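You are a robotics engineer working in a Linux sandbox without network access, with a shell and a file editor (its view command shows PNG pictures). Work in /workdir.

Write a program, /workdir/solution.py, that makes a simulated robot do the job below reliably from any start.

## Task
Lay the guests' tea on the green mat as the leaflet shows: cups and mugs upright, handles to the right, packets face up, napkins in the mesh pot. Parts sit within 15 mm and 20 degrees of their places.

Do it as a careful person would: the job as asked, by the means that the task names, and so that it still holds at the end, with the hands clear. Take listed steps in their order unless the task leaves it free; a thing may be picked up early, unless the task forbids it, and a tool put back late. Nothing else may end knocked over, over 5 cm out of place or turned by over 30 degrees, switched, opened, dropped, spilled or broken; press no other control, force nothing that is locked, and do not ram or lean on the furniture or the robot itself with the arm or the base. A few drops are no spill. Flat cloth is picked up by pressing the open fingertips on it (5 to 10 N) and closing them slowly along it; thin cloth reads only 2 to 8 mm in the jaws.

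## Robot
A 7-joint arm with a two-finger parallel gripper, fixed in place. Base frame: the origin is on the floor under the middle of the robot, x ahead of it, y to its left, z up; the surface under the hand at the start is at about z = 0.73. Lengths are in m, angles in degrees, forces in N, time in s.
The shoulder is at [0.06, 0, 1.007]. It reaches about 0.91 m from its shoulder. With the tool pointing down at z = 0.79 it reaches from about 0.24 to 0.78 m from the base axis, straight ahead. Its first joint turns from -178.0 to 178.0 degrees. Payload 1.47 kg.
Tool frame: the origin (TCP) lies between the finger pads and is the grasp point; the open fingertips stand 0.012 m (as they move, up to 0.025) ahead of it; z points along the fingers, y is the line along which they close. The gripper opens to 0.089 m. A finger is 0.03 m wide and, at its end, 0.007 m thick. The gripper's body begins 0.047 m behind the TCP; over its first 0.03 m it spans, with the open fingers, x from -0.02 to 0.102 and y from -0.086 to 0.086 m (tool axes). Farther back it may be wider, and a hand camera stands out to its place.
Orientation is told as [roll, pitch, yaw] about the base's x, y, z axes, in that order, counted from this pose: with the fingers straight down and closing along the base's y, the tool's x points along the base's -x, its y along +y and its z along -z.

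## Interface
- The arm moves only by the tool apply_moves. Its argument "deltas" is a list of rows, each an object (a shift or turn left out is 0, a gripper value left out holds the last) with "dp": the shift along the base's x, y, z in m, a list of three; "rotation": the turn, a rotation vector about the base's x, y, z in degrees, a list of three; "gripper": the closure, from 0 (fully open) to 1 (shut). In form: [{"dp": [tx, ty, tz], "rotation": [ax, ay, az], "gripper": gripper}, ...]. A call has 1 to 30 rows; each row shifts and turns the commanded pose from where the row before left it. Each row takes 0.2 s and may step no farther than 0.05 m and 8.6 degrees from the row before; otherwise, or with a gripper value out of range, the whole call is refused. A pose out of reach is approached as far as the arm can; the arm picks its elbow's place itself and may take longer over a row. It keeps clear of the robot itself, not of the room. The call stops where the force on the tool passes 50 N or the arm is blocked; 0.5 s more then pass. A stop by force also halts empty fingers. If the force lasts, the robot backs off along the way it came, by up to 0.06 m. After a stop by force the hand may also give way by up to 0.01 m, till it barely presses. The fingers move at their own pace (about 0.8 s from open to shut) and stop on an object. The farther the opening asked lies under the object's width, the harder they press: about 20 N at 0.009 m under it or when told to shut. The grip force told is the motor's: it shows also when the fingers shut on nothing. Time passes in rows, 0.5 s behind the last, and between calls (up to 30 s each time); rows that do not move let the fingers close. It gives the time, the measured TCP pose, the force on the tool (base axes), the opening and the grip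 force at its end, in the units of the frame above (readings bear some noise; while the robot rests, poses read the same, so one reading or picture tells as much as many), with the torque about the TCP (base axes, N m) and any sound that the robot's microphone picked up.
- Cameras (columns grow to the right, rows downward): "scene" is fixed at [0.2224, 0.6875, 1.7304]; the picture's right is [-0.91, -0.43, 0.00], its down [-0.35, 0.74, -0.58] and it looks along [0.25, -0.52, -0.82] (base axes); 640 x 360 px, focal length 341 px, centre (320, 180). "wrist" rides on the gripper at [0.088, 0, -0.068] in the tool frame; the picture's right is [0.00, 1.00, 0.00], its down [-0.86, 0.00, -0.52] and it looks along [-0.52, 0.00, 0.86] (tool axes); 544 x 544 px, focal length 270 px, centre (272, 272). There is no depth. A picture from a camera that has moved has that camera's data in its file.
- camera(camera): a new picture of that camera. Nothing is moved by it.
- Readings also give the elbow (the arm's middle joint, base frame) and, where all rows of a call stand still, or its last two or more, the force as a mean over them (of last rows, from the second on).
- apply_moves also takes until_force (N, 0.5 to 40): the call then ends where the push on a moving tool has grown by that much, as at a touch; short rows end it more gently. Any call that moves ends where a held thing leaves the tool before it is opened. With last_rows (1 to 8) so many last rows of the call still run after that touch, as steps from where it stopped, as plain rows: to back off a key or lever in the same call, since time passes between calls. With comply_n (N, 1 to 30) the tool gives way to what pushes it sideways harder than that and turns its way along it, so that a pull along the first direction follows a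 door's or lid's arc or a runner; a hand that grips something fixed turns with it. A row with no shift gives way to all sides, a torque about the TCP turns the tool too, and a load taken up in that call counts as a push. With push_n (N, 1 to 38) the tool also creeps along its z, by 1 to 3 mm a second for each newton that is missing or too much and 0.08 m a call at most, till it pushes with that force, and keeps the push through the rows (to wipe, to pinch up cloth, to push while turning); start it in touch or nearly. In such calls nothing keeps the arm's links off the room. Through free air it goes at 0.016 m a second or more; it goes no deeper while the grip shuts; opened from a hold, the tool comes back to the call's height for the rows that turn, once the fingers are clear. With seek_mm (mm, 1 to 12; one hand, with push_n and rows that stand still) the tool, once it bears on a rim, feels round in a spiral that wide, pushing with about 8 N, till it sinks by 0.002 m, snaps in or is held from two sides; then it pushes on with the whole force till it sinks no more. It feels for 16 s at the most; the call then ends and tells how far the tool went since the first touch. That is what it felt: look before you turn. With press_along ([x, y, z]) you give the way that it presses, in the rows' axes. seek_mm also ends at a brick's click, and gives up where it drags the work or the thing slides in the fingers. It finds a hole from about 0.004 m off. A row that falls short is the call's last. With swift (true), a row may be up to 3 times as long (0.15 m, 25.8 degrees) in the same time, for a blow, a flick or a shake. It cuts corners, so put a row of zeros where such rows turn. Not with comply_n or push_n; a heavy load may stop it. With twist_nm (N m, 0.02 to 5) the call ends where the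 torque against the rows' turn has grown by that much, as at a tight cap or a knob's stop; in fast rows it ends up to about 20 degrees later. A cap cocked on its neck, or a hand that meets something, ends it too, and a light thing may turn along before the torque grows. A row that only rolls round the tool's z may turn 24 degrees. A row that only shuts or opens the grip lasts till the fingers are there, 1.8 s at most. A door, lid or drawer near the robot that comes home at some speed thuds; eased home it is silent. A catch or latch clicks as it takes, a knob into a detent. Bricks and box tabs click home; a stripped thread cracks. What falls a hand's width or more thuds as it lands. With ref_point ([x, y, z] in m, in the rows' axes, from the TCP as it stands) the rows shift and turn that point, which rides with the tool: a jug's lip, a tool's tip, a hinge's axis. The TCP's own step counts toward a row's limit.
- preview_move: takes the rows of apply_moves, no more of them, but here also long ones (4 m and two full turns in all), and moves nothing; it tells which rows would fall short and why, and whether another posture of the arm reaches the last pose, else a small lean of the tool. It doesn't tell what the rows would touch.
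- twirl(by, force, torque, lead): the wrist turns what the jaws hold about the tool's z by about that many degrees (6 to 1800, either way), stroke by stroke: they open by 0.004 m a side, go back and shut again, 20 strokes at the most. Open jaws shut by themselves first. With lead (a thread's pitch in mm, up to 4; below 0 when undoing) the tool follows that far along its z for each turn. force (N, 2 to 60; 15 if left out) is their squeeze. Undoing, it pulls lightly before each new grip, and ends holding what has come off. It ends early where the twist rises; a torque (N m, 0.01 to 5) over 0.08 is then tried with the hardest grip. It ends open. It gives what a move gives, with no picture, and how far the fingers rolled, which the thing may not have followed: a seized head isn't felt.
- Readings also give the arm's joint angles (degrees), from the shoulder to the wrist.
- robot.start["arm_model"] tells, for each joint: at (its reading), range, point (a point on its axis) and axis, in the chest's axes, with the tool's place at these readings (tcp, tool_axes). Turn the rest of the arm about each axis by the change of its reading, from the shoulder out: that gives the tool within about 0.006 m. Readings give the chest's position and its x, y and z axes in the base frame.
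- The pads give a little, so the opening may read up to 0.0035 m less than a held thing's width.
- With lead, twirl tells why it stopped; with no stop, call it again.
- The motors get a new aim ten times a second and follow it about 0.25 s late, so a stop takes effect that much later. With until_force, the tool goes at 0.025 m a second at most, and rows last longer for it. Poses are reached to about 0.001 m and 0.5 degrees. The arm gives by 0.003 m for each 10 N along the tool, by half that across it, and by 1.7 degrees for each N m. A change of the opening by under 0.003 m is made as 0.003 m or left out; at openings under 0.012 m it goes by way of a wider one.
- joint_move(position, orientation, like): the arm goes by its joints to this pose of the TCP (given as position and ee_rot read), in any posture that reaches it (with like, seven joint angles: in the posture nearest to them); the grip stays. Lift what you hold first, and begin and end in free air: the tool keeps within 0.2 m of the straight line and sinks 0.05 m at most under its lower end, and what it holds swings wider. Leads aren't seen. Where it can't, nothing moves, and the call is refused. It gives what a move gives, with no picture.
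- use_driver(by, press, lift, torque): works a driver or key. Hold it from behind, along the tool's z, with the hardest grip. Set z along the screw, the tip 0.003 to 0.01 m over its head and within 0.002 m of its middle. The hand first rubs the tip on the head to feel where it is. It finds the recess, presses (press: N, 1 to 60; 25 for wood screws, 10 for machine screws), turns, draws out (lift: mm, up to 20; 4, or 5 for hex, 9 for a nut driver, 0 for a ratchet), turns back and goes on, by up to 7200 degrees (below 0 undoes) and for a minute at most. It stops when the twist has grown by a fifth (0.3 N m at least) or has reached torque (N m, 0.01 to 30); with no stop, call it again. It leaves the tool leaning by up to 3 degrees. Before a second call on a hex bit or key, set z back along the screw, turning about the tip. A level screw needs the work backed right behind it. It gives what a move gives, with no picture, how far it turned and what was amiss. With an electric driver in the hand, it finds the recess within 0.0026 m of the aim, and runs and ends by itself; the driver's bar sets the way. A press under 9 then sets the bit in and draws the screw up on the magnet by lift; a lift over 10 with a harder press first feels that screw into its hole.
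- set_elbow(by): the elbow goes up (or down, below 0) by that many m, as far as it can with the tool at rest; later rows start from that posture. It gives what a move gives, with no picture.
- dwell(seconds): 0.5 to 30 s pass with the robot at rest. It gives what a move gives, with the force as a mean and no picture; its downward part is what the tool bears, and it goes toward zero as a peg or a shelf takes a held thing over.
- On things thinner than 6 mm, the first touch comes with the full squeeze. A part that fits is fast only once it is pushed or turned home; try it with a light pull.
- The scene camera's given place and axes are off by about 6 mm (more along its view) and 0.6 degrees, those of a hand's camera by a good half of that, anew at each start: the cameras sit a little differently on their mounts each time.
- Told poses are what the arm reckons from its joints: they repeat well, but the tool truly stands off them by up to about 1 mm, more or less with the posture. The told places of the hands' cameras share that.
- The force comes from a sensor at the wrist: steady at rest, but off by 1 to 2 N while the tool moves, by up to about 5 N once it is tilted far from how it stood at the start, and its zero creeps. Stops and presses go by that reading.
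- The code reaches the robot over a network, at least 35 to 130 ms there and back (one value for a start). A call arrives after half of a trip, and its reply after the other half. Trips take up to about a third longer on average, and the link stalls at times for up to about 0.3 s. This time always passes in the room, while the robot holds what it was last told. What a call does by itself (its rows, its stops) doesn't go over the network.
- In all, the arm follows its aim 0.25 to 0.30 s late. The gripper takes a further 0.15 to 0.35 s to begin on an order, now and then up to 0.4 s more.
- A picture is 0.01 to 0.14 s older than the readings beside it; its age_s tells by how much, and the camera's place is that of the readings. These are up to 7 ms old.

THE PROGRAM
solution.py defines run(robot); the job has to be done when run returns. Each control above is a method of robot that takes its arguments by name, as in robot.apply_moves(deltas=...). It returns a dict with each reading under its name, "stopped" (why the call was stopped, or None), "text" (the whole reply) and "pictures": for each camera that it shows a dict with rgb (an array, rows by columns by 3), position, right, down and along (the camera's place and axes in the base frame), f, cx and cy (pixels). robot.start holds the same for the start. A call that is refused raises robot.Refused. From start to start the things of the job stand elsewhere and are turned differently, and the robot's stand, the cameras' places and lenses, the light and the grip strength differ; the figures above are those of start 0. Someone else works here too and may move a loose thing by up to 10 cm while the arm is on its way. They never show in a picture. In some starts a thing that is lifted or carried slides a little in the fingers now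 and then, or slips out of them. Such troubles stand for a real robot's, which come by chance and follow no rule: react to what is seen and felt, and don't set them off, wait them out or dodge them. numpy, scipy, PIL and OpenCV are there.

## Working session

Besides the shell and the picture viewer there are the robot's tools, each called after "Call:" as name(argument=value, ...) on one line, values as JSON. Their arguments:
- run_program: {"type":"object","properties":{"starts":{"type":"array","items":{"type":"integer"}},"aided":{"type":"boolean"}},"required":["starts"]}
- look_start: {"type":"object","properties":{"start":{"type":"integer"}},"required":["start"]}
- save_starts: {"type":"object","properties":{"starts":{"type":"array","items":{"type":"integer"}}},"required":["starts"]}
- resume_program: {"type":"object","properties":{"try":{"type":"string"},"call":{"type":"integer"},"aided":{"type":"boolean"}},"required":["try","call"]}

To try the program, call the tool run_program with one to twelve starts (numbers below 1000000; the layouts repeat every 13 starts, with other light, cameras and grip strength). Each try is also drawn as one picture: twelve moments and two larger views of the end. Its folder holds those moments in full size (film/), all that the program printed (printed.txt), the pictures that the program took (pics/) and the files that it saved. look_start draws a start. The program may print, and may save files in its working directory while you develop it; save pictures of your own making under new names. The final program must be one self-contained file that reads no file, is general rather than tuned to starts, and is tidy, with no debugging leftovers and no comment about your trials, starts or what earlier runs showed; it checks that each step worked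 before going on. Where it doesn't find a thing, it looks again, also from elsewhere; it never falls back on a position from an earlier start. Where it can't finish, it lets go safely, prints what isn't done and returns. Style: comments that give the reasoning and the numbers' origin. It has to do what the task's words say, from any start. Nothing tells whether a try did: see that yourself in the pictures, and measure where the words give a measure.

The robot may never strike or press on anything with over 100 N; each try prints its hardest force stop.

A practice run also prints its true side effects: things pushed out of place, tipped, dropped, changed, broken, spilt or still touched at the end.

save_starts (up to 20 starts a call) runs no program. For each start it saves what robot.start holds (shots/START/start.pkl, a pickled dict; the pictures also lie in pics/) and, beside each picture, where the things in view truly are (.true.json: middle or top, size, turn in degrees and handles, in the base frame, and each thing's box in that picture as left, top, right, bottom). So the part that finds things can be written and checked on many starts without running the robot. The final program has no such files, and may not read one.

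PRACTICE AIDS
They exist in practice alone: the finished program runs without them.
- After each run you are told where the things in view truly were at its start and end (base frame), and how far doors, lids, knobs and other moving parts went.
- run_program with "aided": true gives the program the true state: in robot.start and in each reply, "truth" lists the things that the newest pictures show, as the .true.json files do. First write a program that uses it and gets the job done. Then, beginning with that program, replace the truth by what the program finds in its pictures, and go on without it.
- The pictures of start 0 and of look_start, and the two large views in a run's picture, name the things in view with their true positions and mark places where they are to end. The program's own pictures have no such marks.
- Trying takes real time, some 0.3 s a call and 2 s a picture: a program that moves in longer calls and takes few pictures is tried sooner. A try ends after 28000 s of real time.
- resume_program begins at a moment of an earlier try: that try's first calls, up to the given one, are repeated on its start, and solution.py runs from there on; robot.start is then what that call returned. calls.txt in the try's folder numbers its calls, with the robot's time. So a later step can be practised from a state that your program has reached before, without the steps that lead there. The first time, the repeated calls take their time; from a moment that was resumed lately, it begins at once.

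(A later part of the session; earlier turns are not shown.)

```bash
cd /workdir && cat src/5_things.py src/6_room.py
```

```text
# ---------------------------------------------------------------------------- the things

class Grips:
    """Ways to take a thing: (tool pose in its frame, cost).

    width is what the jaws read on it. They come in wider by play, and let go wider by slack.
    The hand comes from above, or along the fingers if slanted. With feel, the fingertips first
    touch the surface.
    """

    def __init__(self, options, width, play, slack=0.006, slanted=False, feel=False):
        self.hands, self.costs = (np.array(column) for column in zip(*options))
        self.width, self.opening, self.release = width, min(width + play, OPEN), width + slack
        self.slanted, self.feel = slanted, feel

    def backed(self, hands, distance):
        """The hand poses drawn back by a distance."""
        return hands @ shift(z=-distance) if self.slanted else shift(z=distance) @ hands

    def holds(self, width):
        return abs(width - self.width) < min(0.007, 0.65 * self.width)


class Shape:
    """A thing as it rests one way up, in a frame on the surface under its middle.

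    It looks the same after a turn by period. Where it has to be tipped, tipping holds the
    grips for that, the quarter turn as a change of frame, and the shape that it then has.
    """

    def __init__(self, name, solids, round_marks, marks, grips, far_grips=None, presses=None, period=360):
        self.name, self.solids, self.round_marks, self.marks = name, solids, round_marks, marks
        self.grips, self.far_grips, self.presses = grips, far_grips, presses
        self.period, self.tipping = period, None
        self.balls = np.vstack([skin(solid) for solid in solids])
        self.height = self.balls[:, 2].max()


def skin(solid):
    """Balls of no size round a solid's foot, waist and top."""
    rim = circle(solid.half[0], 0, 14) if len(solid.half) == 2 else np.vstack(
        [rectangle(*solid.half[:2]), polygon(rectangle(*solid.half[:2]), 0.02)[0]])
    points = apply(solid.pose, np.vstack([rim + level * solid.half[-1] * Z for level in (-1, 0, 1)]))
    return np.column_stack([points, np.zeros(len(points))])


def block(half_x, half_y, height, x=0.0, z=0.0):
    return Solid(shift(x, 0, z + height / 2), half_x, half_y, height / 2)


def drum(radius, height):
    return Solid(shift(z=height / 2), radius, height / 2)


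def spots(xs, ys, z):
    return np.array(list(itertools.product(xs, ys, [z])))


def fingertips_at(x, z, yaw, tilt, width):
    """The hand whose fingertips (30 mm wide) are over x, with their lower corner at z."""
    middle = x, 0, z + 0.015 * abs(np.sin(np.radians(tilt)))
    return hand_at(middle, yaw, tilt) @ shift(z=-finger_reach(width))


def across(xs, tilts, z, width):
    """Grips across a long thing; those near its middle and upright are the safest."""
    return [(fingertips_at(x, z, yaw, tilt, width), abs(x) / 0.06 + abs(tilt) / 30)
            for x in xs for yaw in (0, 180) for tilt in tilts]


def askew(xs, z, width, skews):
    """Grips for a long thing beyond easy reach: leaning far, and askew, so that it turns in the jaws."""
    return [(shift(x) @ turn(Z, skew) @ fingertips_at(0, z, yaw, tilt, width), abs(x) / 0.06 + abs(tilt) / 30 + abs(skew) / 30)
            for x in xs for yaw in (0, 180) for skew in skews for tilt in (-45, -30, -15, 15, 30, 45, 55)]


def pressing(x, z):
    """Poses in which the shut fingers' lowest point is at (x, 0, z), to draw a flat thing along."""
    options = []
    for yaw, tilt, spin in itertools.product(range(0, 360, 8), (20, 32, 40, 48), (0, -35, 35, -70, 70)):
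        hand = hand_at((0, 0, 0), yaw, tilt) @ turn(Z, spin)
        balls = carried(hand[None], finger_balls(0))[0]
        bottoms = balls[:, :3] - balls[:, 3:] * Z
        lowest = bottoms[bottoms[:, 2] < bottoms[:, 2].min() + 0.0005].mean(axis=0)
        options.append((shift(x, 0, z) @ shift(*-lowest) @ hand, tilt / 60 + abs(spin) / 150))
    return Grips(options, 0, 0)


def packet(name, paper, picture):
    """118 x 58 x 22 mm, with x toward the top of its print, where a dark bowl is shown."""
    angles = np.linspace(np.pi / 2, 3 * np.pi / 2, 7)
    bowl = np.column_stack([0.0275 + 0.019 * np.cos(angles), 0.016 * np.sin(angles) - 0.0033, np.full(7, 0.02)])
    return Shape(name + " packet", [block(0.059, 0.029, 0.013), block(0.048, 0.021, 0.022)],
                 [patch(circle(0.017, 0.02, 12), paper)],
                 [patch(spots((0.015, 0.022), (-0.009, -0.003, 0.003), 0.02), picture),
                  edge(polygon(bowl, 0.006), -0.5 * LIGHT),
                  patch(spots((-0.052, -0.035, 0.0, 0.047, 0.054), (-0.02, -0.004, 0.012), 0.016), paper),
                  edge(polygon(rectangle(0.0585, 0.0285, 0.012), 0.012), 0.3 * LIGHT, 0.0025)],
                 Grips(across((0, -0.015, 0.015), (0, -15, 15, -30, 30), 0.003, 0.058), 0.0575, 0.011, 0.005),
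                 Grips(askew((0, -0.02, 0.02), 0.003, 0.058, (0, -15, 15, -28, 28)), 0.0575, 0.031),
                 pressing(0, 0.022))


def spoon():
    """108 mm long, with x toward the bowl; the handle is 6 to 9 mm wide."""
    handle = spots(np.linspace(-0.05, 0.018, 9), (0,), 0.004)
    bowl = circle(1, 0, 12) * (0.0155, 0.0112, 0) + (0.039, 0, 0.005)
    ends = np.array([(-0.054, 0, 0.004), (0.0545, 0, 0.005)])
    middle = np.tile(0.004 * Z, (8, 1))
    grips = across((0.004, -0.008, -0.02, -0.032, -0.042), (0, -15, 15, -30, 30, -45, 45), 0.0, 0.008)
    return Shape("spoon", [block(0.039, 0.0045, 0.006, x=-0.015), block(0.016, 0.011, 0.007, x=0.039)],
                 [patch(middle[:1], BRASS), contrast([middle, circle(0.011, 0.004, 8)], 0.25 * YELLOW)],
                 [patch(handle, BRASS), patch(spots((0.032, 0.039, 0.046), (-0.006, 0, 0.006), 0.004), BRASS),
                  ridge((handle, np.tile(X, (9, 1))), 0.35 * YELLOW, 0.006),
                  edge(polygon(bowl, 0.006), 0.3 * YELLOW),
                  edge((ends, np.array([-Y, Y])), 0.25 * YELLOW, 0.003)],
                 Grips(grips, 0.0075, 0.014, 0.007, feel=True),
                 Grips(askew((0.012, -0.015, -0.04), 0.0, 0.008, (0, -15, 15, -30, 30, -45, 45)), 0.0075, 0.04, feel=True),
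                 pressing(0.039, 0.002))


def saucer():
    """Too wide for the jaws, so it is pinched at its rim with the hand leaning 45 degrees outward."""
    pinches = [(turn(Z, yaw) @ hand_at((0.0455, 0, 0.0125), 90 * side, 0, 45 * side)
                @ shift(z=-finger_reach(0.005)), 0) for yaw in range(0, 360, 15) for side in (-1, 1)]
    return Shape("saucer", [drum(0.053, 0.019)],
                 [patch(circle(0.041, 0.014, 12), WHITE), ridge(ring(0.049, 0.017), -0.12 * YELLOW, 0.004),
                  edge(ring(0.047, 0.016), 0.35 * LIGHT)], [],
                 Grips(pinches, 0.005, 0.011, 0.011, slanted=True), period=15)


def pot():
    """Black mesh with a silver rim, gripped just under that rim, where it is stiff."""
    grips = [(hand_at((0, 0, 0.073), yaw, tilt), abs(tilt) / 30)
             for yaw in range(0, 360, 15) for tilt in (0, -15, 15, 30, 45)]
    return Shape("pot", [drum(0.036, 0.088)],
                 [patch(circle(0.0348, 0.087, 12), WHITE), ridge(ring(0.0348, 0.087), 0.5 * LIGHT, 0.004),
                  patch(np.vstack([circle(0.02, 0.04, 6), circle(0.02, 0.01, 6)]), BLACK)], [],
                 Grips(grips, 0.0705, 0.0185, 0.014), period=15)


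def napkins():
    """A bundle of 116 x 52 x 18 mm with a 21 mm green band: standing, and lying along x."""
    standing = Shape("napkins", [block(0.009, 0.026, 0.116)], [patch(circle(0.004, 0.116, 4), WHITE)],
                     [patch(spots((-0.004, 0.004), (-0.02, -0.01, 0, 0.01, 0.02), 0.116), WHITE),
                      edge(polygon(rectangle(0.009, 0.026, 0.116), 0.008), 0.3 * LIGHT)],
                     Grips(across((0,), (0, -20, 20), 0.092, 0.052), 0.051, 0.024), period=180)
    band = spots((-0.0103, 0.0103), np.linspace(-0.02, 0.02, 5), 0.018)
    lying = Shape("napkins", [block(0.058, 0.026, 0.018)],
                  [patch(circle(0.005, 0.018, 4), GREEN), patch(circle(0.022, 0.018, 12), WHITE)],
                  [edge((band, np.sign(band[:, :1]) * Y), -0.5 * LIGHT),
                   patch(spots((-0.05, -0.025, 0.025, 0.05), (-0.019, 0, 0.019), 0.018), WHITE),
                   edge(polygon(rectangle(0.058, 0.026, 0.018), 0.012), 0.4 * LIGHT)],
                  Grips(across((0, -0.02, 0.02), (0, -15, 15, -30, 30), 0.002, 0.052), 0.051, 0.02),
                  Grips(askew((0, -0.025, 0.025), 0.002, 0.052, (0, -18, 18, -35, 35)), 0.051, 0.038),
                  pressing(0, 0.018), period=180)
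    # The hand leans over the end that comes up, so near it that the fingers stay above the pot's rim.
    leaning = [(fingertips_at(0.040, 0.0015, yaw, side * lean, 0.052), abs(lean - 45) / 30)
               for yaw, side in ((0, -1), (180, 1)) for lean in (25, 35, 45, 55)]
    lying.tipping = Grips(leaning, 0.051, 0.02, 0.008), shift(z=0.058) @ turn(Y, -90) @ shift(z=-0.009), standing
    return [standing, lying]


def vessel(name, height, foot, waist, handle):
    """A cup or mug: upright, lying, and upside down.

    Its wall has a radius of 29 mm and a blue band; foot is its base's radius. waist is the depth
    under the rim at which it is gripped, and handle its centre line as (radius, depth).
    """
    radius, width = 0.029, 0.057
    handle = np.array([(out, 0, depth) for out, depth in handle])
    loop = Solid(shift(*(handle.min(axis=0) + handle.max(axis=0)) / 2), 0.013, 0.004, np.ptp(handle[:, 2]) / 2 + 0.004)
    solids = [drum(radius, height), loop]

    def handle_mark(points):
        return ridge((points + 0.002 * Z, np.tile(X, (len(points), 1))), 0.15 * LIGHT, 0.0065)

    def round_grip(z, yaw, tilt):
        # With the TCP 13 mm short of the middle, the rim and the handle clear the gripper's body.
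        return hand_at((0, 0, z), yaw, tilt) @ shift(z=-0.013)

    def from_above(z):
        return Grips([(round_grip(z, yaw + off, tilt), abs(off) / 50 + abs(tilt) / 30)
                      for yaw in (0, 180) for off in (0, -20, 20, -40, 40) for tilt in (0, -15, 15)], width, 0.018, 0.009)

    def tipping(z):
        # From 30 degrees one way to 60 the other, neither the camera nor the wrist meets the table.
        return Grips([(round_grip(z, 0, -30), 0)], width, 0.018, 0.007)

    half = len(handle) // 2
    base = [patch(circle(0.012, height, 6), WHITE), edge(ring(foot, height), 0.15 * LIGHT),
            even(circle(foot - 0.004, height, 16), circle(foot / 2 - 0.002, height, 16)),
            patch(circle(0.024, height - 0.012, 12), WHITE)]
    upturned = Shape(name, solids, base, [handle_mark(handle[half:])], from_above(waist))

    righted = shift(z=height) @ turn(X, 180)
    rim = [patch(circle(0.027, height, 12), WHITE), ridge(ring(0.027, height), 0.15 * LIGHT, 0.004),
           patch(circle(0.012, 0.01, 6), WHITE)]
    upright = Shape(name, [solid.moved(righted) for solid in solids], rim,
                    [handle_mark(apply(righted, handle[:half]))], from_above(height - waist))

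    laid = shift(z=radius) @ turn(Y, -90) @ shift(z=-waist)
    arc = circle(1, 0, 24)
    lying = Shape(name, [solid.moved(laid) for solid in solids], [patch(circle(0.008, 0.055, 6), WHITE)],
                  [patch(apply(laid, radius * arc + 0.008 * Z), BAND_BLUE, arc @ laid[:3, :3].T)],
                  Grips([(round_grip(radius, yaw, 0), 0) for yaw in (0, 180)], width, 0.018))
    upturned.tipping = tipping(waist), laid, lying
    lying.tipping = tipping(radius), righted @ inverse(laid), upright
    return [upright, upturned, lying]


# Each thing's shapes, the one that it is to end in first. Sizes are measured in close pictures.
PACKETS = {
    "orange": [packet("orange", ((-0.9, 0.13, 0.21), (0.2, 0.27, 0.40)), ((-1.8, -0.9, -0.16), (-0.7, -0.25, 0.05)))],
    "purple": [packet("purple", ((-0.8, -0.02, -0.16), (0.3, 0.08, -0.06)), ((-1.6, 0.1, -0.8), (-0.4, 0.45, -0.25)))],
    "blue": [packet("blue", ((-0.8, -0.22, -0.08), (0.2, -0.08, 0.01)), ((-1.9, -0.45, -0.55), (-0.8, -0.1, -0.2)))]}
SPOON, SAUCER, POT, NAPKINS = [spoon()], [saucer()], [pot()], napkins()
MUG = vessel("mug", 0.072, 0.0285, 0.036,
             [(0.034, 0.010), (0.040, 0.010), (0.046, 0.012), (0.052, 0.018), (0.054, 0.026),
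              (0.052, 0.038), (0.047, 0.047), (0.041, 0.052), (0.035, 0.055)])
CUP = vessel("cup", 0.055, 0.018, 0.024,
             [(0.034, 0.008), (0.039, 0.008), (0.044, 0.010), (0.048, 0.014), (0.049, 0.019),
              (0.048, 0.026), (0.044, 0.032), (0.039, 0.036), (0.034, 0.039)])
NESTED = {CUP[0], SAUCER[0]}, {NAPKINS[0], POT[0]}


def leaflet():
    """A board of 420 x 305 mm that leans back by 30 degrees, in a frame under its front edge."""
    board = shift(z=0.006) @ turn(Y, -60)
    front = apply(board, spots((0,), np.linspace(-0.2, 0.2, 21), 0))
    sides = [(apply(board, spots(np.linspace(0.005, 0.1, 10), (0.21 * side,), 0)), np.tile(-side * X, (10, 1)))
             for side in (-1, 1)]
    solids = [Solid(board @ shift(0.15, 0, -0.003), 0.1525, 0.21, 0.004), block(0.0965, 0.21, 0.008, x=0.0965),
              Solid(shift(0.193) @ turn(Y, -99) @ shift(0.134), 0.134, 0.21, 0.004)]
    round_edge = circle(0.008, 0.006, 8)
    paper_on_wood = Mark([round_edge, round_edge * (-1, -1, 1)],
                         lambda colours: likeness(colours[:, 0], WHITE) * likeness(colours[:, 1], WOOD))
    return Shape("leaflet", solids, [paper_on_wood],
                 [edge((front, np.tile(-Y, (21, 1))), 0.4 * LIGHT, 0.003)]
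                 + [edge(side, 0.25 * LIGHT, 0.003) for side in sides], None)


LEAFLET = leaflet()


class Part:
    """One thing of the job, with its place, and the part that it is to stand on or in."""

    def __init__(self, shapes, place, base=None):
        self.shapes, self.place, self.base = shapes, place, base
        self.name, self.shape, self.pose = shapes[0].name, None, None
        self.tried = []             # grips that failed, in its frame
        self.parked = []            # poses from which it had to be put somewhere else

    def solids(self):
        return [solid.moved(self.pose) for solid in self.shape.solids]

    def target(self):
        """Its place; in a saucer or the pot that is the middle of these, 5 mm up."""
        if self.base is None:
            return self.place
        return shift(*(self.base.pose[:3, 3] + 0.005 * Z - self.place[:3, 3])) @ self.place

    def within(self, distance, angle):
        if self.shape is not self.shapes[0]:
            return False
        scale = 360 / self.shape.period
        turned = abs(wrap(scale * (bearing(self.pose[:, 0]) - bearing(self.place[:, 0])))) / scale
        return apart(self.pose, self.target()) < distance and turned < angle


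def setting(mat):
    """The parts in the order of the leaflet's steps."""
    def at(place, yaw=0):
        return mat @ shift(*place) @ turn(Z, yaw)

    # Of two alike, the place farther from where they wait comes first, so none is carried over its twin.
    saucers = [Part(SAUCER, at(place)) for place in SAUCER_PLACES]
    pot = Part(POT, at(POT_PLACE))
    return ([Part(PACKETS[colour], at(place)) for colour, place in FIELDS.items()]
            + [Part(MUG, at(place, -90)) for place in MUG_PLACES[::-1]] + saucers
            + [Part(CUP, saucer.place @ turn(Z, -90), saucer) for saucer in saucers[::-1]]
            + [Part(SPOON, at(place)) for place in SPOON_PLACES[::-1]] + [pot, Part(NAPKINS, pot.place, pot)])

# ---------------------------------------------------------------------------- the room

class Room:
    """What is known of the table: the mat, the parts, fixed obstacles and where it is bare."""

    STEP = 0.003

    def __init__(self, mat):
        self.mat, self.parts = mat, setting(mat)
        self.table = mat[2, 3] - MAT_THICKNESS
        # The robot's own foot and column.
        self.fixtures = [Solid(shift(0.06, 0, 0.9), 0.085, 0.2), Solid(shift(0.03, 0, 0.4), 0.15, 0.15, 0.35)]
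        self.cells = grid(mat @ shift(0.1, 0.1, -MAT_THICKNESS), 0.5, 0.8, self.STEP)
        self.on_mat = self.off_mat(self.cells) < 0.008
        self.votes = np.zeros(self.on_mat.shape)
        self._measure()

    def off_mat(self, points):
        """How far points lie outside the mat's edge, below zero inside."""
        return (np.abs(apply(inverse(self.mat), points)[..., :2]) - MAT_HALF).max(axis=-1)

    def surface(self, points):
        return self.table + MAT_THICKNESS * (self.off_mat(points) < 0)

    def solids(self, but=None):
        known = [part for part in self.parts if part.pose is not None and part is not but]
        return self.fixtures + [solid for part in known for solid in part.solids()]

    def clashes(self, part, shape, pose):
        """The other parts that are known to be where this one would be."""
        def covers(shape, pose, other):
            return min(solid.moved(pose).distance(other[:3, 3] + 0.005 * Z) for solid in shape.solids) < 0.003

        others = [other for other in self.parts if other.pose is not None and other is not part
                  and {shape, other.shape} not in NESTED]
        return [other for other in others if covers(shape, pose, other.pose) or covers(other.shape, other.pose, pose)]

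    def hidden(self, eye, points, solids):
        return np.any([solid.hides(eye, points) for solid in solids], axis=0)

    def note(self, shot):
        """Marks the table bare or not, wherever the picture shows it from steeply above."""
        colours, eye = shot.sample(self.cells), shot.pose[:3, 3]
        seen = np.isfinite(colours[..., 0]) & (unit(eye - self.cells)[..., 2] > 0.72)
        covered = np.zeros_like(seen)
        covered[seen] = self.hidden(eye, self.cells[seen], self.solids())
        covered = ndimage.binary_dilation(covered, iterations=3)
        seen[seen] = ~self.hidden(eye, self.cells[seen], self.fixtures)
        wood = likeness(ndimage.median_filter(np.nan_to_num(colours), (3, 3, 1)), WOOD) > 0.5
        # Glare can hide wood in one picture, so a vote against it counts less.
        votes = np.where(self.on_mat | wood, 1.0, -0.6) * (seen & ~covered)
        # Under a part, the table is guessed to be as it is next to it.
        votes += 0.5 * ndimage.gaussian_filter(votes, 6) * (seen & covered)
        self.votes = np.clip(self.votes + votes, -1.5, 1.5)
        self._measure()

    def _measure(self):
        # Specks of under 15 mm are glare or shade. Brown patches of under 100 cm2 may lie beyond the table.
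        bare = ndimage.binary_closing(self.on_mat | (self.votes > 0), np.ones((5, 5)))
        regions, _ = ndimage.label(ndimage.binary_opening(bare, np.ones((7, 7))))
        top = (regions > 0) & (np.bincount(regions.ravel())[regions] * self.STEP ** 2 > 0.01)
        hull = cv2.convexHull(np.argwhere(top)[:, ::-1].astype(np.int32))
        self.top = cv2.fillConvexPoly(np.zeros(top.shape, np.uint8), hull, 1) > 0
        bare &= self.top
        self.free = self.STEP * ndimage.distance_transform_edt(bare)
        clutter = self.top & ~bare
        self.uncluttered = self.STEP * (ndimage.distance_transform_edt(~clutter) - ndimage.distance_transform_edt(clutter))

    def lookup(self, field, points):
        index = (points - self.cells[0, 0]) @ self.mat[:3, :2] / self.STEP
        return ndimage.map_coordinates(field, np.moveaxis(index, -1, 0), order=1, mode="nearest")

    def add_wall(self):
        """The wall stands on the table's far edge: the nearest line behind the mat with no table beyond."""
        points = self.cells[self.top]
        lines = [self.mat @ turn(Z, yaw) for yaw in range(-30, 31)]
        depths = [apply(inverse(line), points)[:, 0].max() for line in lines]
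        best = np.argmin(depths / np.cos(np.radians(range(-30, 31))))
        self.fixtures.append(Solid(lines[best] @ shift(depths[best] + 0.1), 0.1, 1.5, 1.5))

    def gap(self, balls, but=None):
        """The least distance from each row of balls to the solids, up to 50 mm."""
        centres, radii = balls[..., :3], balls[..., 3]
        middles = centres.mean(axis=1)
        spans = (norm(centres - middles[:, None]) + radii).max(axis=1)
        gaps = np.full(len(balls), 0.05)
        for solid in self.solids(but):
            near = solid.distance(middles) - spans < gaps
            if near.any():
                gaps[near] = np.minimum(gaps[near], (solid.distance(centres[near]) - radii[near]).min(axis=1))
        return gaps

    def headroom(self, balls):
        """The same for the table top, and for what else lies on it, taken as 18 mm high like the tray."""
        centres, radii = balls[..., :3], balls[..., 3]
        over = centres[..., 2] - self.surface(centres) - radii
        beside = self.lookup(self.uncluttered, centres) - radii
        return over.min(axis=1), np.maximum(over - 0.018, beside).min(axis=1)
```

```bash
cd /workdir && cat src/7_planning.py
```

```text
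# ---------------------------------------------------------------------------- planning

HOVER = 0.08                        # from here the hand camera sees a thing between the fingertips
LANDING = 0.025                     # from this height on, a thing is lowered by feel
BENDS = (0, 0), (0.05, 0), (-0.05, 0), (0.11, 0), (-0.11, 0), (-0.18, 0), (-0.06, 0.07), (-0.15, 0.12)
SIGHT = 16                          # at this tilt the clear middle of its picture looks straight down


def viewing(point, yaw, slope, distance):
    """The hand pose that shows a point from a distance, along a line that leans by slope."""
    eye = point - distance * hand_at((0, 0, 0), yaw, slope)[:3, 2]
    return hand_at(eye, yaw, slope + SIGHT) @ shift(*-CAMERA_PLACE)


class Planner:
    """Chooses views, grips and routes that the arm can reach without touching anything."""

    def __init__(self, arm, room):
        self.arm, self.room, self.kinematics = arm, room, arm.kinematics

    def strain(self, hands, width, but=None, grips=None):
        """A cost for each hand pose, infinite where it is out of reach or something is in the way.

        With grips, the way in is checked too.
        """
        joints, hit = self.kinematics.solve(hands)
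        if grips:
            hovering, near = self.kinematics.refine(grips.backed(hands, HOVER), joints, 8)
            hit &= near & (hovering[:, 3] > 27) & (hovering[:, 5] > 16)
        costs = np.full(len(hands), np.inf)
        if not hit.any():
            return costs
        hands, joints = hands[hit], joints[hit]
        fingers = carried(hands, np.vstack([finger_balls(width), knuckle_balls(width)]))
        bulk = np.hstack([carried(hands, BODY_BALLS), self.kinematics.wrist_balls(joints)])
        floor, clutter = self.room.headroom(bulk)
        tight, wide = np.full(len(hands), np.inf), floor
        for distance in (0, 0.025, 0.05, HOVER) if grips else (0,):
            back = np.zeros((len(hands), 1, 4))
            if grips:
                back[:, 0, :3] = (grips.backed(hands, distance) - hands)[:, :3, 3]
            tight = np.minimum(tight, self.room.gap(fingers + back, but))
            wide = np.minimum(wide, self.room.gap(bulk + back, but))
        # The map of clutter is rough, so it only counts against a pose and does not rule it out.
        cost = (1.5 * ramp(tight, 0.008, 0) + 1.5 * ramp(wide, 0.03, 0.004) + 2 * ramp(clutter, 0.006, -0.006)
                + 2 * ramp(self.room.headroom(fingers)[1], 0.001, -0.008)
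                + 0.5 * ramp(np.abs(joints[:, 6]), 90, 170) + 0.5 * ramp(np.abs(joints[:, 4]), 45, 115)
                + ramp(joints[:, 3], 45, 27) + ramp(joints[:, 3], 160, 175) + ramp(joints[:, 5], 28, 20))
        costs[hit] = np.where((tight > 0) & (wide > 0.004), cost, np.inf)
        return costs

    def views(self, point, distance, but=None, avoid=()):
        """Hand poses that show the point from about that far, best first; avoid lists used camera places."""
        options = np.array(list(itertools.product(range(-180, 180, 20), (0, -12, 12, 25, 40), (0, 0.06, 0.13))))
        hands = np.array([viewing(point, yaw_of(self.arm.aim) + spin, slope, distance + extra)
                          for spin, slope, extra in options])
        costs = np.abs(options) @ (1 / 200, 1 / 25, 1 / 0.08) + self.strain(hands, OPEN)
        eyes = apply(hands, [CAMERA_PLACE])[:, 0]
        for used in avoid:
            costs += 3 * ramp(norm(eyes - used), 0.12, 0.04)
        # The sight line is checked from the point's side, for a ring round it.
        for spot in point + circle(0.04, 0, 6):
            costs += 0.6 * self.room.hidden(spot, eyes, self.room.solids(but))
        return [hands[index] for index in cheapest(costs, 8)]

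    def picks(self, part, grips):
        """The cost of each grip on the part as it lies; those like one that failed cost more."""
        costs = grips.costs + self.strain(part.pose @ grips.hands, grips.opening, part, grips)
        for failed in part.tried:
            costs += [1.5 * ramp(unlikeness(hand, failed), 0.03, 0) for hand in grips.hands]
        return costs

    def transfer(self, part, grips, targets, extra=0.0):
        """The best grip (a tool pose in the part's frame) and target (that frame at the end), or None."""
        picks = self.picks(part, grips)
        best = cheapest(picks, max(8, 600 // len(targets)))
        if not best:
            return None
        places = (targets[:, None] @ grips.hands[best]).reshape(-1, 4, 4)
        costs = self.strain(places, grips.release, part, grips).reshape(len(targets), -1)
        spin = np.abs(wrap(yaw_of(places).reshape(costs.shape) - yaw_of(part.pose @ grips.hands[best])))
        costs += picks[best] + np.reshape(extra, (-1, 1)) + spin / 400
        for _ in range(8):
            index = costs.argmin()
            if np.isinf(costs.flat[index]):
                break
            hand, target = grips.hands[best[index % len(best)]], targets[index // len(best)]
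            pick = part.pose @ hand
            start = pick, self.kinematics.solve(pick[None])[0][0]
            if self.route(shift(z=LANDING) @ target @ hand, (part, grips, hand), start) is not None:
                return hand, target
            costs[:, index % len(best)] += 0.5
            costs[index // len(best)] += 0.5
            costs.flat[index] = np.inf
        return None

    def pull(self, part):
        """A hand pose (in its frame) that presses on the part and the way to draw it nearer, or None."""
        room, presses = self.room, part.shape.presses
        hands = part.pose @ presses.hands
        costs = self.picks(part, presses)
        spot = part.pose[:3, 3]
        # It may not be drawn over anything, nor over the mat's edge.
        space = self.space(room.solids(part))
        inward = bearing(self.kinematics.shoulder - spot)
        plans = []
        for off, length in itertools.product(range(-75, 76, 15), (0.04, 0.07, 0.1, 0.14)):
            way = length * turn(Z, inward + off)[:3, 0]
            steps = np.linspace(0, 1, 6)[1:, None] * way
            margins = room.lookup(space, apply(part.pose, part.shape.balls[:, :3]) + steps[:, None]).min(axis=1)
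            sides = room.off_mat(spot + steps) < 0
            if margins[-1] > 0.01 and margins.min() > 0.002 and sides.all() == sides.any():
                gain = norm((spot - self.kinematics.shoulder)[:2]) - norm((spot + way - self.kinematics.shoulder)[:2])
                plans.append((ramp(margins[-1], 0.05, 0.01) - gain / 0.04, steps))
        best = cheapest(costs, 40)
        options = []
        for cost, steps in plans if best else []:
            along = np.array([shift(*step) @ hands[index] for index in best for step in steps])
            totals = cost + costs[best] + self.strain(along, 0, part, presses).reshape(len(best), -1).max(axis=1)
            options += [(totals[index], presses.hands[best[index]], steps[-1]) for index in cheapest(totals, 1)]
        return min(options, key=lambda option: option[0])[1:] if options else None

    def space(self, solids):
        """For each cell of the table, how far it is to the solids, to clutter or to the edge."""
        return np.min([self.room.free] + [solid.distance(self.room.cells + 0.012 * Z) for solid in solids], axis=0)

    def free_poses(self, part, outline, yaws, for_long, shun=()):
        """Level poses for a part with room round its outline and far from shun, and their costs.

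        For a long stay it keeps off the places that are filled before its turn comes.
        """
        room = self.room
        solids = room.solids(part)
        if for_long:
            solids += [solid.moved(other.place) for other in room.parts[:room.parts.index(part) + 1]
                       for solid in other.shapes[0].solids]
        space = self.space(solids)
        points = room.cells[::8, ::8][space[::8, ::8] > 0.025]
        points[:, 2] = room.surface(points)
        yaws = bearing(room.mat[:, 0]) + np.array(yaws)
        poses = upright_poses(np.repeat(points, len(yaws), axis=0), np.tile(yaws, len(points)))
        outlines = apply(poses, outline)
        margins, off_mat = room.lookup(space, outlines).min(axis=1), room.off_mat(outlines)
        level = (off_mat.min(axis=1) > 0) | (off_mat.max(axis=1) < 0.005)
        # The arm is at its most nimble 0.36 to 0.58 m from its axis.
        out = norm((poses[:, :3, 3] - self.kinematics.shoulder)[:, :2])
        costs = (norm(poses[:, :3, 3] - part.pose[:3, 3]) / 0.6 + 2 * ramp(margins, 0.045, 0.01)
                 + 0.5 * ramp(out, 0.36, 0.24) + 6 * ramp(out, 0.58, 0.9)
                 + sum(4 * ramp(norm((poses - pose)[:, :2, 3]), 0.35, 0.05) for pose in shun))
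        best = cheapest(np.where(level & (margins > 0.01) & (out < 0.7), costs, np.inf), 600)
        return poses[best], costs[best]

    def route(self, goal, held=None, start=None):
        """Poses that lead up, across and down to the goal, as low as the way allows, or None.

        held is (part, grips, hand pose in its frame); start is (pose, joints), or else the arm's own.
        """
        room, kinematics = self.room, self.kinematics
        # A plan made ahead keeps a reserve, so that it still passes when the time comes.
        reserve = 1 if start else 0
        start, joints = start or (self.arm.aim, self.arm.joints)
        tight = 0.003 + 0.006 * reserve
        part, width = (held[0], held[1].width) if held else (None, self.arm.width)
        hand = np.vstack([finger_balls(width), knuckle_balls(width), BODY_BALLS])
        bulk = np.vstack([hand, carried(inverse(held[2])[None], part.shape.balls)[0]]) if held else hand
        final = kinematics.solve(goal[None])[0][0]

        def clearance(poses):
            balls = carried(poses, bulk)
            return min(np.min(room.headroom(balls)), room.gap(balls, part).min())

        # The cost is the height, with more for a detour, a tilted load, or under 24 mm to spare.
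        best, least = None, np.inf
        for rise in (0, 0.015, 0.03, 0.045, 0.06, 0.08, 0.1, 0.125, 0.15, 0.2, 0.26, 0.33):
            height = min(start[2, 3], goal[2, 3]) + rise
            first, last = (shift(z=max(0, height - pose[2, 3])) @ pose for pose in (start, goal))
            if rise >= least or clearance(np.array([first, last])) < tight:
                continue
            ends, hit = kinematics.refine(np.array([first, last]), np.array([joints, final]), 10)
            for level, bend in itertools.product((True, False) if held else (False,), BENDS):
                cost = rise + 0.3 * abs(bend[0]) + 1.1 * bend[1] + 0.15 * (bool(held) and not level)
                if cost >= least or not hit.all():
                    continue
                legs = blend(start, first), self.arc(first, last, ends, bend, level), blend(last, goal)
                spare = clearance(legs[1])
                cost += 0.2 * ramp(spare, 0.024, 0.005)
                if spare > tight and cost < least and self.passable(legs, (joints, *ends, final), hand, part, reserve):
                    best, least = np.vstack(legs), cost
        return best

    def passable(self, legs, stops, hand, part, reserve):
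        """Whether the arm can follow the legs, between the joints of their ends, and keeps clear."""
        path = np.vstack(legs)
        guess = np.vstack([np.linspace(*stops[k:k + 2], len(leg) + 1)[1:] for k, leg in enumerate(legs)])
        track, hit = self.kinematics.refine(path, guess, 8)
        bent = track[:, [3, 5]] > np.minimum(np.add((25, 13), 2 * reserve), stops[0][[3, 5]] - 2)
        if not hit.all() or not bent.all() or np.abs(np.diff(track, axis=0)).max() > 30 - 6 * reserve:
            return False
        # The wrist needs more room than the hand, since the arm picks its elbow's place itself.
        for balls, margin in ((carried(path, hand), 0.002), (self.kinematics.wrist_balls(track), 0.02)):
            gaps = self.room.gap(balls, part)
            if gaps.min() < min(margin, gaps[0], gaps[-1]) - (0.4 - 0.2 * reserve) * margin:
                return False
        return True

    def arc(self, first, last, ends, bend, level):
        """The way that turns the joints evenly, with a bend (outward, up). With level, a held thing stays so."""
        change = ends[1] - ends[0]
        # The hand turns the way round that keeps the last joint within its range.
        spin = change[0] - change[6]
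        spin += wrap(yaw_of(last) - yaw_of(first) - spin)
        length = norm((last - first)[:3, 3]) + 3 * norm(bend)
        poses = blend(first, last, spin, int(max(np.abs(change).sum() / 8, length / 0.02)) + 1)
        parts = np.arange(1, len(poses) + 1)[:, None] / len(poses)
        swung = self.kinematics.forward(ends[0] + parts * change)[0]
        outward = unit((swung[:, :3, 3] - self.kinematics.shoulder)[:, :2])
        bulge = np.sin(np.pi / 2 * np.minimum(1, 3 * np.minimum(parts, 1 - parts)))
        poses[:-1, :2, 3] = (swung[:, :2, 3] + bend[0] * bulge * outward)[:-1]
        poses[:, 2, 3] += bend[1] * bulge[:, 0]
        if not level:
            poses[:-1, :3, :3] = swung[:-1, :3, :3]
        return poses
```

```bash
cd /workdir && cat src/8_job.py
```

```text
# ---------------------------------------------------------------------------- the job

TRUSTED = 0.72                      # right finds score 0.8 and more, wrong ones under 0.7
GOOD = 0.006, 8                     # under half of what the task allows, to leave room for our own error
PASSABLE = 0.012, 16


class Job:
    def __init__(self, robot):
        self.robot, self.arm = robot, Arm(robot)
        self.mounting, self.tint = np.eye(4), 0.0
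        self.room = self.planner = self.home = None
        self.held = None            # (part, grips, hand pose in its frame) while the jaws hold it

    # ---- looking

    def picture(self):
        return self.robot.camera(camera="wrist")["pictures"]["wrist"], self.arm.pose, self.arm.width

    def shoot(self):
        return Shot(*self.picture(), self.mounting, self.tint)

    def set_up(self):
        """Finds the mat, calibrates the hand camera on it, and lists the parts with their places."""
        arm = self.arm
        height = 0.73 + MAT_THICKNESS
        _, mat = find_mat(Shot(self.robot.start["pictures"]["scene"]), height)
        # Nothing on the table is higher than the leaflet's 0.27 m.
        arm.go(shift(z=max(0, height + 0.35 - arm.pose[2, 3])) @ arm.pose)
        heading = bearing(mat[:, 0])
        self.home = viewing(mat[:3, 3], heading, 0, 0.4)
        arm.change_posture(self.home)
        pictures = [self.picture()]
        _, mat = find_mat(Shot(*pictures[0]), height)
        # Views from opposite sides tell an error of the camera's mounting from one of the mat's place.
        for yaw, slope in ((80, -25), (0, 0), (-80, 25)):
            arm.go(viewing((mat @ shift(-0.02))[:3, 3], heading + yaw, slope, 0.27))
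            pictures.append(self.picture())
        mat, self.mounting, quality = calibrate([Shot(*picture) for picture in pictures], mat)
        if quality < 0.5:
            raise Mishap("the mat was not found")
        colours = [Shot(*picture, self.mounting).sample(grid(mat, 0.14, 0.19, 0.005)) for picture in pictures]
        self.tint = np.nanmedian(colours, axis=(0, 1, 2)) - MAT_COLOUR
        self.room = Room(mat)
        self.planner = Planner(arm, self.room)
        return Shot(*pictures[0], self.mounting, self.tint)

    def sweep(self, places):
        """Pictures of the places (in the mat's frame) from above everything on the table."""
        shots = []
        for place in places:
            point = (self.room.mat @ shift(*place))[:3, 3]
            yaw = bearing(point - self.arm.kinematics.shoulder)
            for slope in (0, 10, 20, 30, 40):
                hand = viewing(point, yaw, slope, 0.4 / np.cos(np.radians(slope)))
                if np.isfinite(self.planner.strain(hand[None], OPEN)[0]):
                    self.arm.go(shift(z=max(0, hand[2, 3] - self.arm.aim[2, 3])) @ self.arm.aim)
                    self.travel(hand)
                    shots.append(self.shoot())
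                    break
        return shots

    def survey(self):
        """Finds the leaflet, the wall, the bare table and the parts."""
        shots = [self.set_up()]
        shots += self.sweep([(0, -0.36), (0.3, -0.36), (0.28, 0), (0.3, 0.4), (0, 0.4)])
        self.map_room(shots)

    def map_room(self, shots):
        room = self.room
        heading = bearing(room.mat[:, 0])
        finds = search(LEAFLET, shots, room.cells.reshape(-1, 3), heading + np.arange(-45, 46, 1.5))
        if not finds or finds[0][0] < 0.5:
            raise Mishap("the leaflet was not found, so the way is not known to be free")
        room.fixtures += [solid.moved(finds[0][1]) for solid in LEAFLET.solids]
        for shot in shots:
            room.note(shot)
        room.add_wall()
        self.assign(shots)
        # Now that the parts are known, they can be told from what else lies on the table.
        room.votes[:] = 0
        for shot in shots:
            room.note(shot)

    def assign(self, shots):
        """Gives the parts that are missing the best finds that are not some other part."""
        room = self.room
        points = room.cells[ndimage.binary_dilation(room.top, iterations=3)]
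        points = points[norm(points - self.arm.kinematics.shoulder) < 1.0]
        missing = [part for part in room.parts if part.pose is None]
        kinds = {part.name: part for part in missing}
        finds = [find for part in kinds.values() for shot in shots for find in self.finds(part, shot, points)]
        for _, shape, pose in sorted(finds, key=lambda find: -find[0]):
            part = next((part for part in missing if part.pose is None and part.name == shape.name), None)
            if part and not room.clashes(part, shape, pose):
                part.shape, part.pose = shape, pose
        # Of two alike, the one nearer to the mat is taken first.
        for first, second in zip(missing, missing[1:]):
            if first.name == second.name and second.pose is not None and apart(second.pose, room.mat) < apart(first.pose, room.mat):
                first.shape, first.pose, second.shape, second.pose = second.shape, second.pose, first.shape, first.pose

    def finds(self, part, shot, points):
        """Trusted finds (score, shape, pose) of the part among the points."""
        room, eye = self.room, shot.pose[:3, 3]
        points = points[unit(eye - points)[:, 2] > 0.6]
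        points = points[~room.hidden(eye, points, room.fixtures)]
        points[:, 2] = room.surface(points)
        in_base = np.zeros(len(points), bool)
        if part.base is not None and part.base.pose is not None:
            in_base = norm((points - part.base.pose[:3, 3])[:, :2]) < 0.027
            points[in_base, 2] = part.target()[2, 3]
        finds = []
        for shape in part.shapes[:2]:
            # The napkins stand nowhere but in the pot.
            for score, pose in search(shape, [shot], points[in_base] if shape is NAPKINS[0] else points):
                # Where another part is known to be, the better match counts.
                rivals = [polish(other.shape, [shot], other.pose)[0] for other in room.clashes(part, shape, pose)]
                if score > TRUSTED and score > max(rivals, default=0) + 0.1:
                    finds.append((score, shape, pose))
        return finds

    def view(self, point, distance, part=None, avoid=()):
        for hand in self.planner.views(point, distance, part, avoid):
            path = self.planner.route(hand)
            if path is not None:
                self.drive(path)
                return self.shoot()
        raise Mishap("no view of it can be reached")

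    def look(self, part):
        """Finds the part anew from right above it, or else from other sides and farther off."""
        if self.arm.width < OPEN - 0.005:
            self.arm.grip(OPEN)
        used = []
        for distance in (0.25, 0.25, 0.3, 0.36, 0.42):
            aimed = part.pose
            shot = self.view(aimed[:3, 3] + part.shape.height / 2 * Z, distance, part, used)
            points = grid(aimed, 0.55 * distance, 0.55 * distance, 0.003).reshape(-1, 3)
            finds = self.finds(part, shot, points)
            if finds:
                _, part.shape, part.pose = max(finds, key=lambda find: find[0] - 0.3 * apart(find[2], aimed))
                self.room.note(shot)
                if apart(part.pose, aimed) < 0.04:
                    return
            else:
                used.append(shot.pose[:3, 3])
        raise Mishap("it is not to be seen")

    def still_there(self, part, shot):
        score, seen = polish(part.shape, [shot], part.pose)
        return score > 0.5 and apart(seen, part.pose) < 0.009

    # ---- moving

    def drive(self, path):
        stopped = self.arm.follow(path)
        if stopped:
            raise Mishap(f"the arm stopped: {stopped}")

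    def travel(self, goal):
        path = self.planner.route(goal, self.held)
        if path is None:
            raise Mishap("there is no free way")
        self.drive(path)

    def touch(self, goal, force):
        """Goes on in rows of 2 mm, so that a contact stays gentle. True if it met one."""
        start = self.arm.aim
        way = goal[:3, 3] - start[:3, 3]
        parts = np.linspace(0, 1, int(norm(way) / 0.002) + 2)[1:]
        return bool(self.arm.follow([shift(*part * way) @ start for part in parts], force))

    def approach(self, part, grips, hand):
        """Brings the hand over the part, and makes sure that nobody has moved it meanwhile."""
        part.tried.append(hand)
        self.arm.grip(grips.opening)
        self.travel(grips.backed(part.pose @ hand, HOVER))
        if not self.still_there(part, self.shoot()):
            part.tried.pop()
            raise Mishap("it is no longer where it was")

    def fetch(self, part, grips, hand):
        """Comes in to the part and grips it."""
        arm, goal = self.arm, part.pose @ hand
        self.approach(part, grips, hand)
        if grips.feel:
            blocked = arm.go(grips.backed(goal, 0.018), 4)
            if not blocked and self.touch(grips.backed(goal, -0.005), 2):
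                # The fingertips come forward as they close.
                arm.go(grips.backed(arm.aim, 0.0007 + finger_reach(grips.width) - finger_reach(grips.opening)))
        else:
            blocked = arm.go(grips.backed(goal, 0.012), 4) or self.touch(goal, 4)
            blocked = blocked and norm((arm.pose - goal)[:3, 3]) > 0.004
        if blocked:
            arm.go(grips.backed(goal, HOVER))
            raise Mishap("the fingers met something")
        self.seize(part, grips, hand)

    def seize(self, part, grips, hand):
        # 15 mm under its width gives the full squeeze.
        self.arm.grip(max(0, grips.width - 0.015))
        if not grips.holds(self.arm.width):
            self.arm.grip(grips.opening)
            self.arm.go(grips.backed(self.arm.aim, HOVER))
            raise Mishap("the jaws did not close on it")
        self.held = part, grips, hand

    def deliver(self, target):
        """Carries the held part till its frame is at the target, sets it down and opens a little."""
        part, grips, hand = self.held
        goal = target @ hand
        self.travel(shift(z=LANDING) @ goal)
        if not grips.holds(self.arm.width):
            raise Mishap("it slipped out")
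        if not self.arm.go(shift(z=0.012) @ goal, 3):
            self.touch(shift(z=-0.002 if grips.slanted else -0.012) @ goal, 3)
        self.arm.grip(grips.release)
        self.held = None

    def move(self, part, grips, targets, extra=0.0):
        """Takes the part to the best of the targets. False if there is no way to."""
        plan = self.planner.transfer(part, grips, np.array(targets), extra) if len(targets) else None
        if plan is None:
            return False
        hand, target = plan
        self.fetch(part, grips, hand)
        self.deliver(target)
        part.pose, part.tried = target, []
        # A cup is tipped twice. In between, the open jaws stay round it so that it cannot roll off.
        while part.shape.tipping and grips is part.shape.tipping[0]:
            _, quarter, part.shape = part.shape.tipping
            part.pose = part.pose @ inverse(quarter)
            if part.shape.tipping:
                grips, quarter, _ = part.shape.tipping
                self.drive(blend(self.arm.aim, part.pose @ grips.hands[0]))
                self.seize(part, grips, grips.hands[0])
                target = part.pose @ turn(Z, 180) @ quarter
                self.deliver(target)
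                part.pose = target
        self.drive(blend(self.arm.aim, grips.backed(self.arm.aim, 0.06)))
        return True

    def stations(self, part):
        """Free poses where a cup can be tipped, with their costs."""
        poses, costs = self.planner.free_poses(part, circle(0.048, 0, 12), range(0, 360, 30), False)
        grips, quarter, _ = part.shapes[1].tipping
        leaning = grips.hands[0], quarter @ grips.hands[0]
        for hand in (*leaning, *blend(*leaning)[3::4]):
            costs = costs + self.planner.strain(poses @ hand, grips.opening, part, grips) / 2
            best = cheapest(costs, len(costs))
            poses, costs = poses[best], costs[best]
        return poses[:30], costs[:30]

    def park(self, part, shun=()):
        """Puts the part down where it is out of the way and easy to get at."""
        shape = part.shape
        part.parked.append(part.pose)
        anyhow = circle(norm(shape.balls[:, :2]).max(), 0, 16)
        for grips, outline in ((shape.grips, shape.balls[:, :3]), (shape.far_grips, anyhow)):
            if grips:
                poses, costs = self.planner.free_poses(part, outline, range(0, 360, 45), True, shun)
                # It should end nearer to its last heading, and not as it has lain before.
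                if shape.period == 360:
                    costs += ramp(np.abs(wrap(bearing(poses[:, :3, 0]) - bearing(part.place[:, 0]))), 90, 180)
                for before in part.parked:
                    costs += [3 * ramp(unlikeness(pose, before), 0.12, 0.04) for pose in poses]
                best = cheapest(costs, 100)
                if self.move(part, grips, poses[best], costs[best]):
                    return True
        return False

    def draw_near(self, part):
        """Presses a fingertip on a flat part that no grip reaches, and draws it toward the robot."""
        plan = part.shape.presses and self.planner.pull(part)
        if not plan:
            return False
        arm, (hand, way) = self.arm, plan
        goal = part.pose @ hand
        self.approach(part, part.shape.presses, hand)
        if not arm.go(shift(z=0.015) @ goal, 4) and self.touch(shift(z=-0.008) @ goal, 2.5):
            # The arm gives by 0.3 mm for each newton, so half a millimetre more keeps the press light.
            arm.go(shift(*way) @ shift(z=-0.0005) @ arm.aim, 12)
            part.pose = shift(*(arm.pose - goal)[:2, 3]) @ part.pose
        self.drive(blend(arm.aim, shift(z=0.05) @ arm.aim))
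        return True

    def make_room(self, part):
        """Parks the nearest of the later parts that may keep the hand from the part or from its place."""
        later = [other for other in self.room.parts[self.room.parts.index(part) + 1:] if other.pose is not None]
        costs = [min(apart(other.pose, part.pose), apart(other.pose, part.place)) - other.shape.height
                 + 0.1 * len(other.parked) for other in later]
        for index in cheapest(costs, 3):
            if costs[index] < 0.2 and not later[index].within(*PASSABLE):
                self.look(later[index])
                if self.park(later[index], (part.pose, part.place)):
                    self.look(later[index])
                    return True
        return False

    def advance(self, part):
        """Makes the next move that the part needs. False if none is possible."""
        shape, final = part.shape, part.shapes[0]
        targets = [part.target() @ turn(Z, yaw) for yaw in range(0, 360, final.period)]
        if shape is final:
            return self.move(part, shape.grips, targets) or self.park(part)
        grips, quarter, _ = shape.tipping
        if part.shapes is NAPKINS:
            # Either end may come up.
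            for _ in range(2):
                if self.move(part, grips, [target @ quarter for target in targets]):
                    return True
                part.pose = part.pose @ turn(Z, 180)
            return self.park(part)
        stations, costs = self.stations(part)
        return self.move(part, grips, stations @ quarter, costs) or self.move(part, shape.grips, stations, costs)

    def in_the_way(self, part):
        """A later part that lies on the part's place or too near it for the fingers, or None."""
        later = self.room.parts[self.room.parts.index(part) + 1:]
        outline = apply(part.target(), part.shapes[0].balls[:, :3])
        for other in later:
            if other.pose is not None and not other.within(*PASSABLE):
                points = apply(other.pose, other.shape.balls[:, :3])
                if min([solid.distance(outline).min() for solid in other.solids()]
                       + [solid.moved(part.target()).distance(points).min() for solid in part.shapes[0].solids]) < 0.018:
                    return other
        return None

    def recover(self):
        """After a mishap: puts back what the jaws still hold, and draws the hand up."""
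        arm = self.arm
        if self.held:
            part, grips, hand = self.held
            if grips.holds(arm.width):
                try:
                    self.deliver(part.pose)
                except Mishap:
                    self.touch(shift(z=self.room.table - arm.aim[2, 3]) @ arm.aim, 3)
            else:
                below = arm.pose @ inverse(hand)
                part.pose = shift(*below[:2, 3], self.room.table) @ turn(Z, bearing(below[:, 0]))
            arm.grip(grips.release)
            self.held = None
            arm.go(grips.backed(arm.aim, 0.06), 6)
        if abs(arm.joints[2]) > 45 or abs(arm.joints[4]) > 130 or arm.joints[5] < 10:
            # The arm has slipped into a twisted posture. High over the mat there is room to undo that.
            arm.go(shift(z=max(0, (self.home - arm.aim)[2, 3])) @ arm.aim)
            arm.go(shift(*(self.home - arm.aim)[:3, 3]) @ arm.aim)
            arm.change_posture(self.home)

    def lay(self, part):
        """Looks at the part and moves it, until it is seen in its place."""
        for attempt in range(12):
            try:
                obstacle = self.in_the_way(part)
                if obstacle is not None:
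                    self.look(obstacle)
                    if self.in_the_way(part) is obstacle and self.park(obstacle):
                        self.look(obstacle)
                        continue
                self.look(part)
                if part.within(*(GOOD if attempt < 7 else PASSABLE)):
                    return
                if not (self.advance(part) or self.draw_near(part) or self.make_room(part)):
                    raise Mishap("no grip on it can be reached")
            except Mishap as mishap:
                print(f"{part.name}: {mishap}; looking again")
                self.recover()

    def finish(self):
        self.survey()
        for part in self.room.parts:
            if part.pose is not None:
                self.lay(part)
        self.arm.grip(OPEN)
        self.view(self.room.mat[:3, 3], 0.4)
        for part in self.room.parts:
            if part.pose is None or not part.within(*PASSABLE):
                print(f"Not done: the {part.name} is not in its place.")


def run(robot):
    Job(robot).finish()
```

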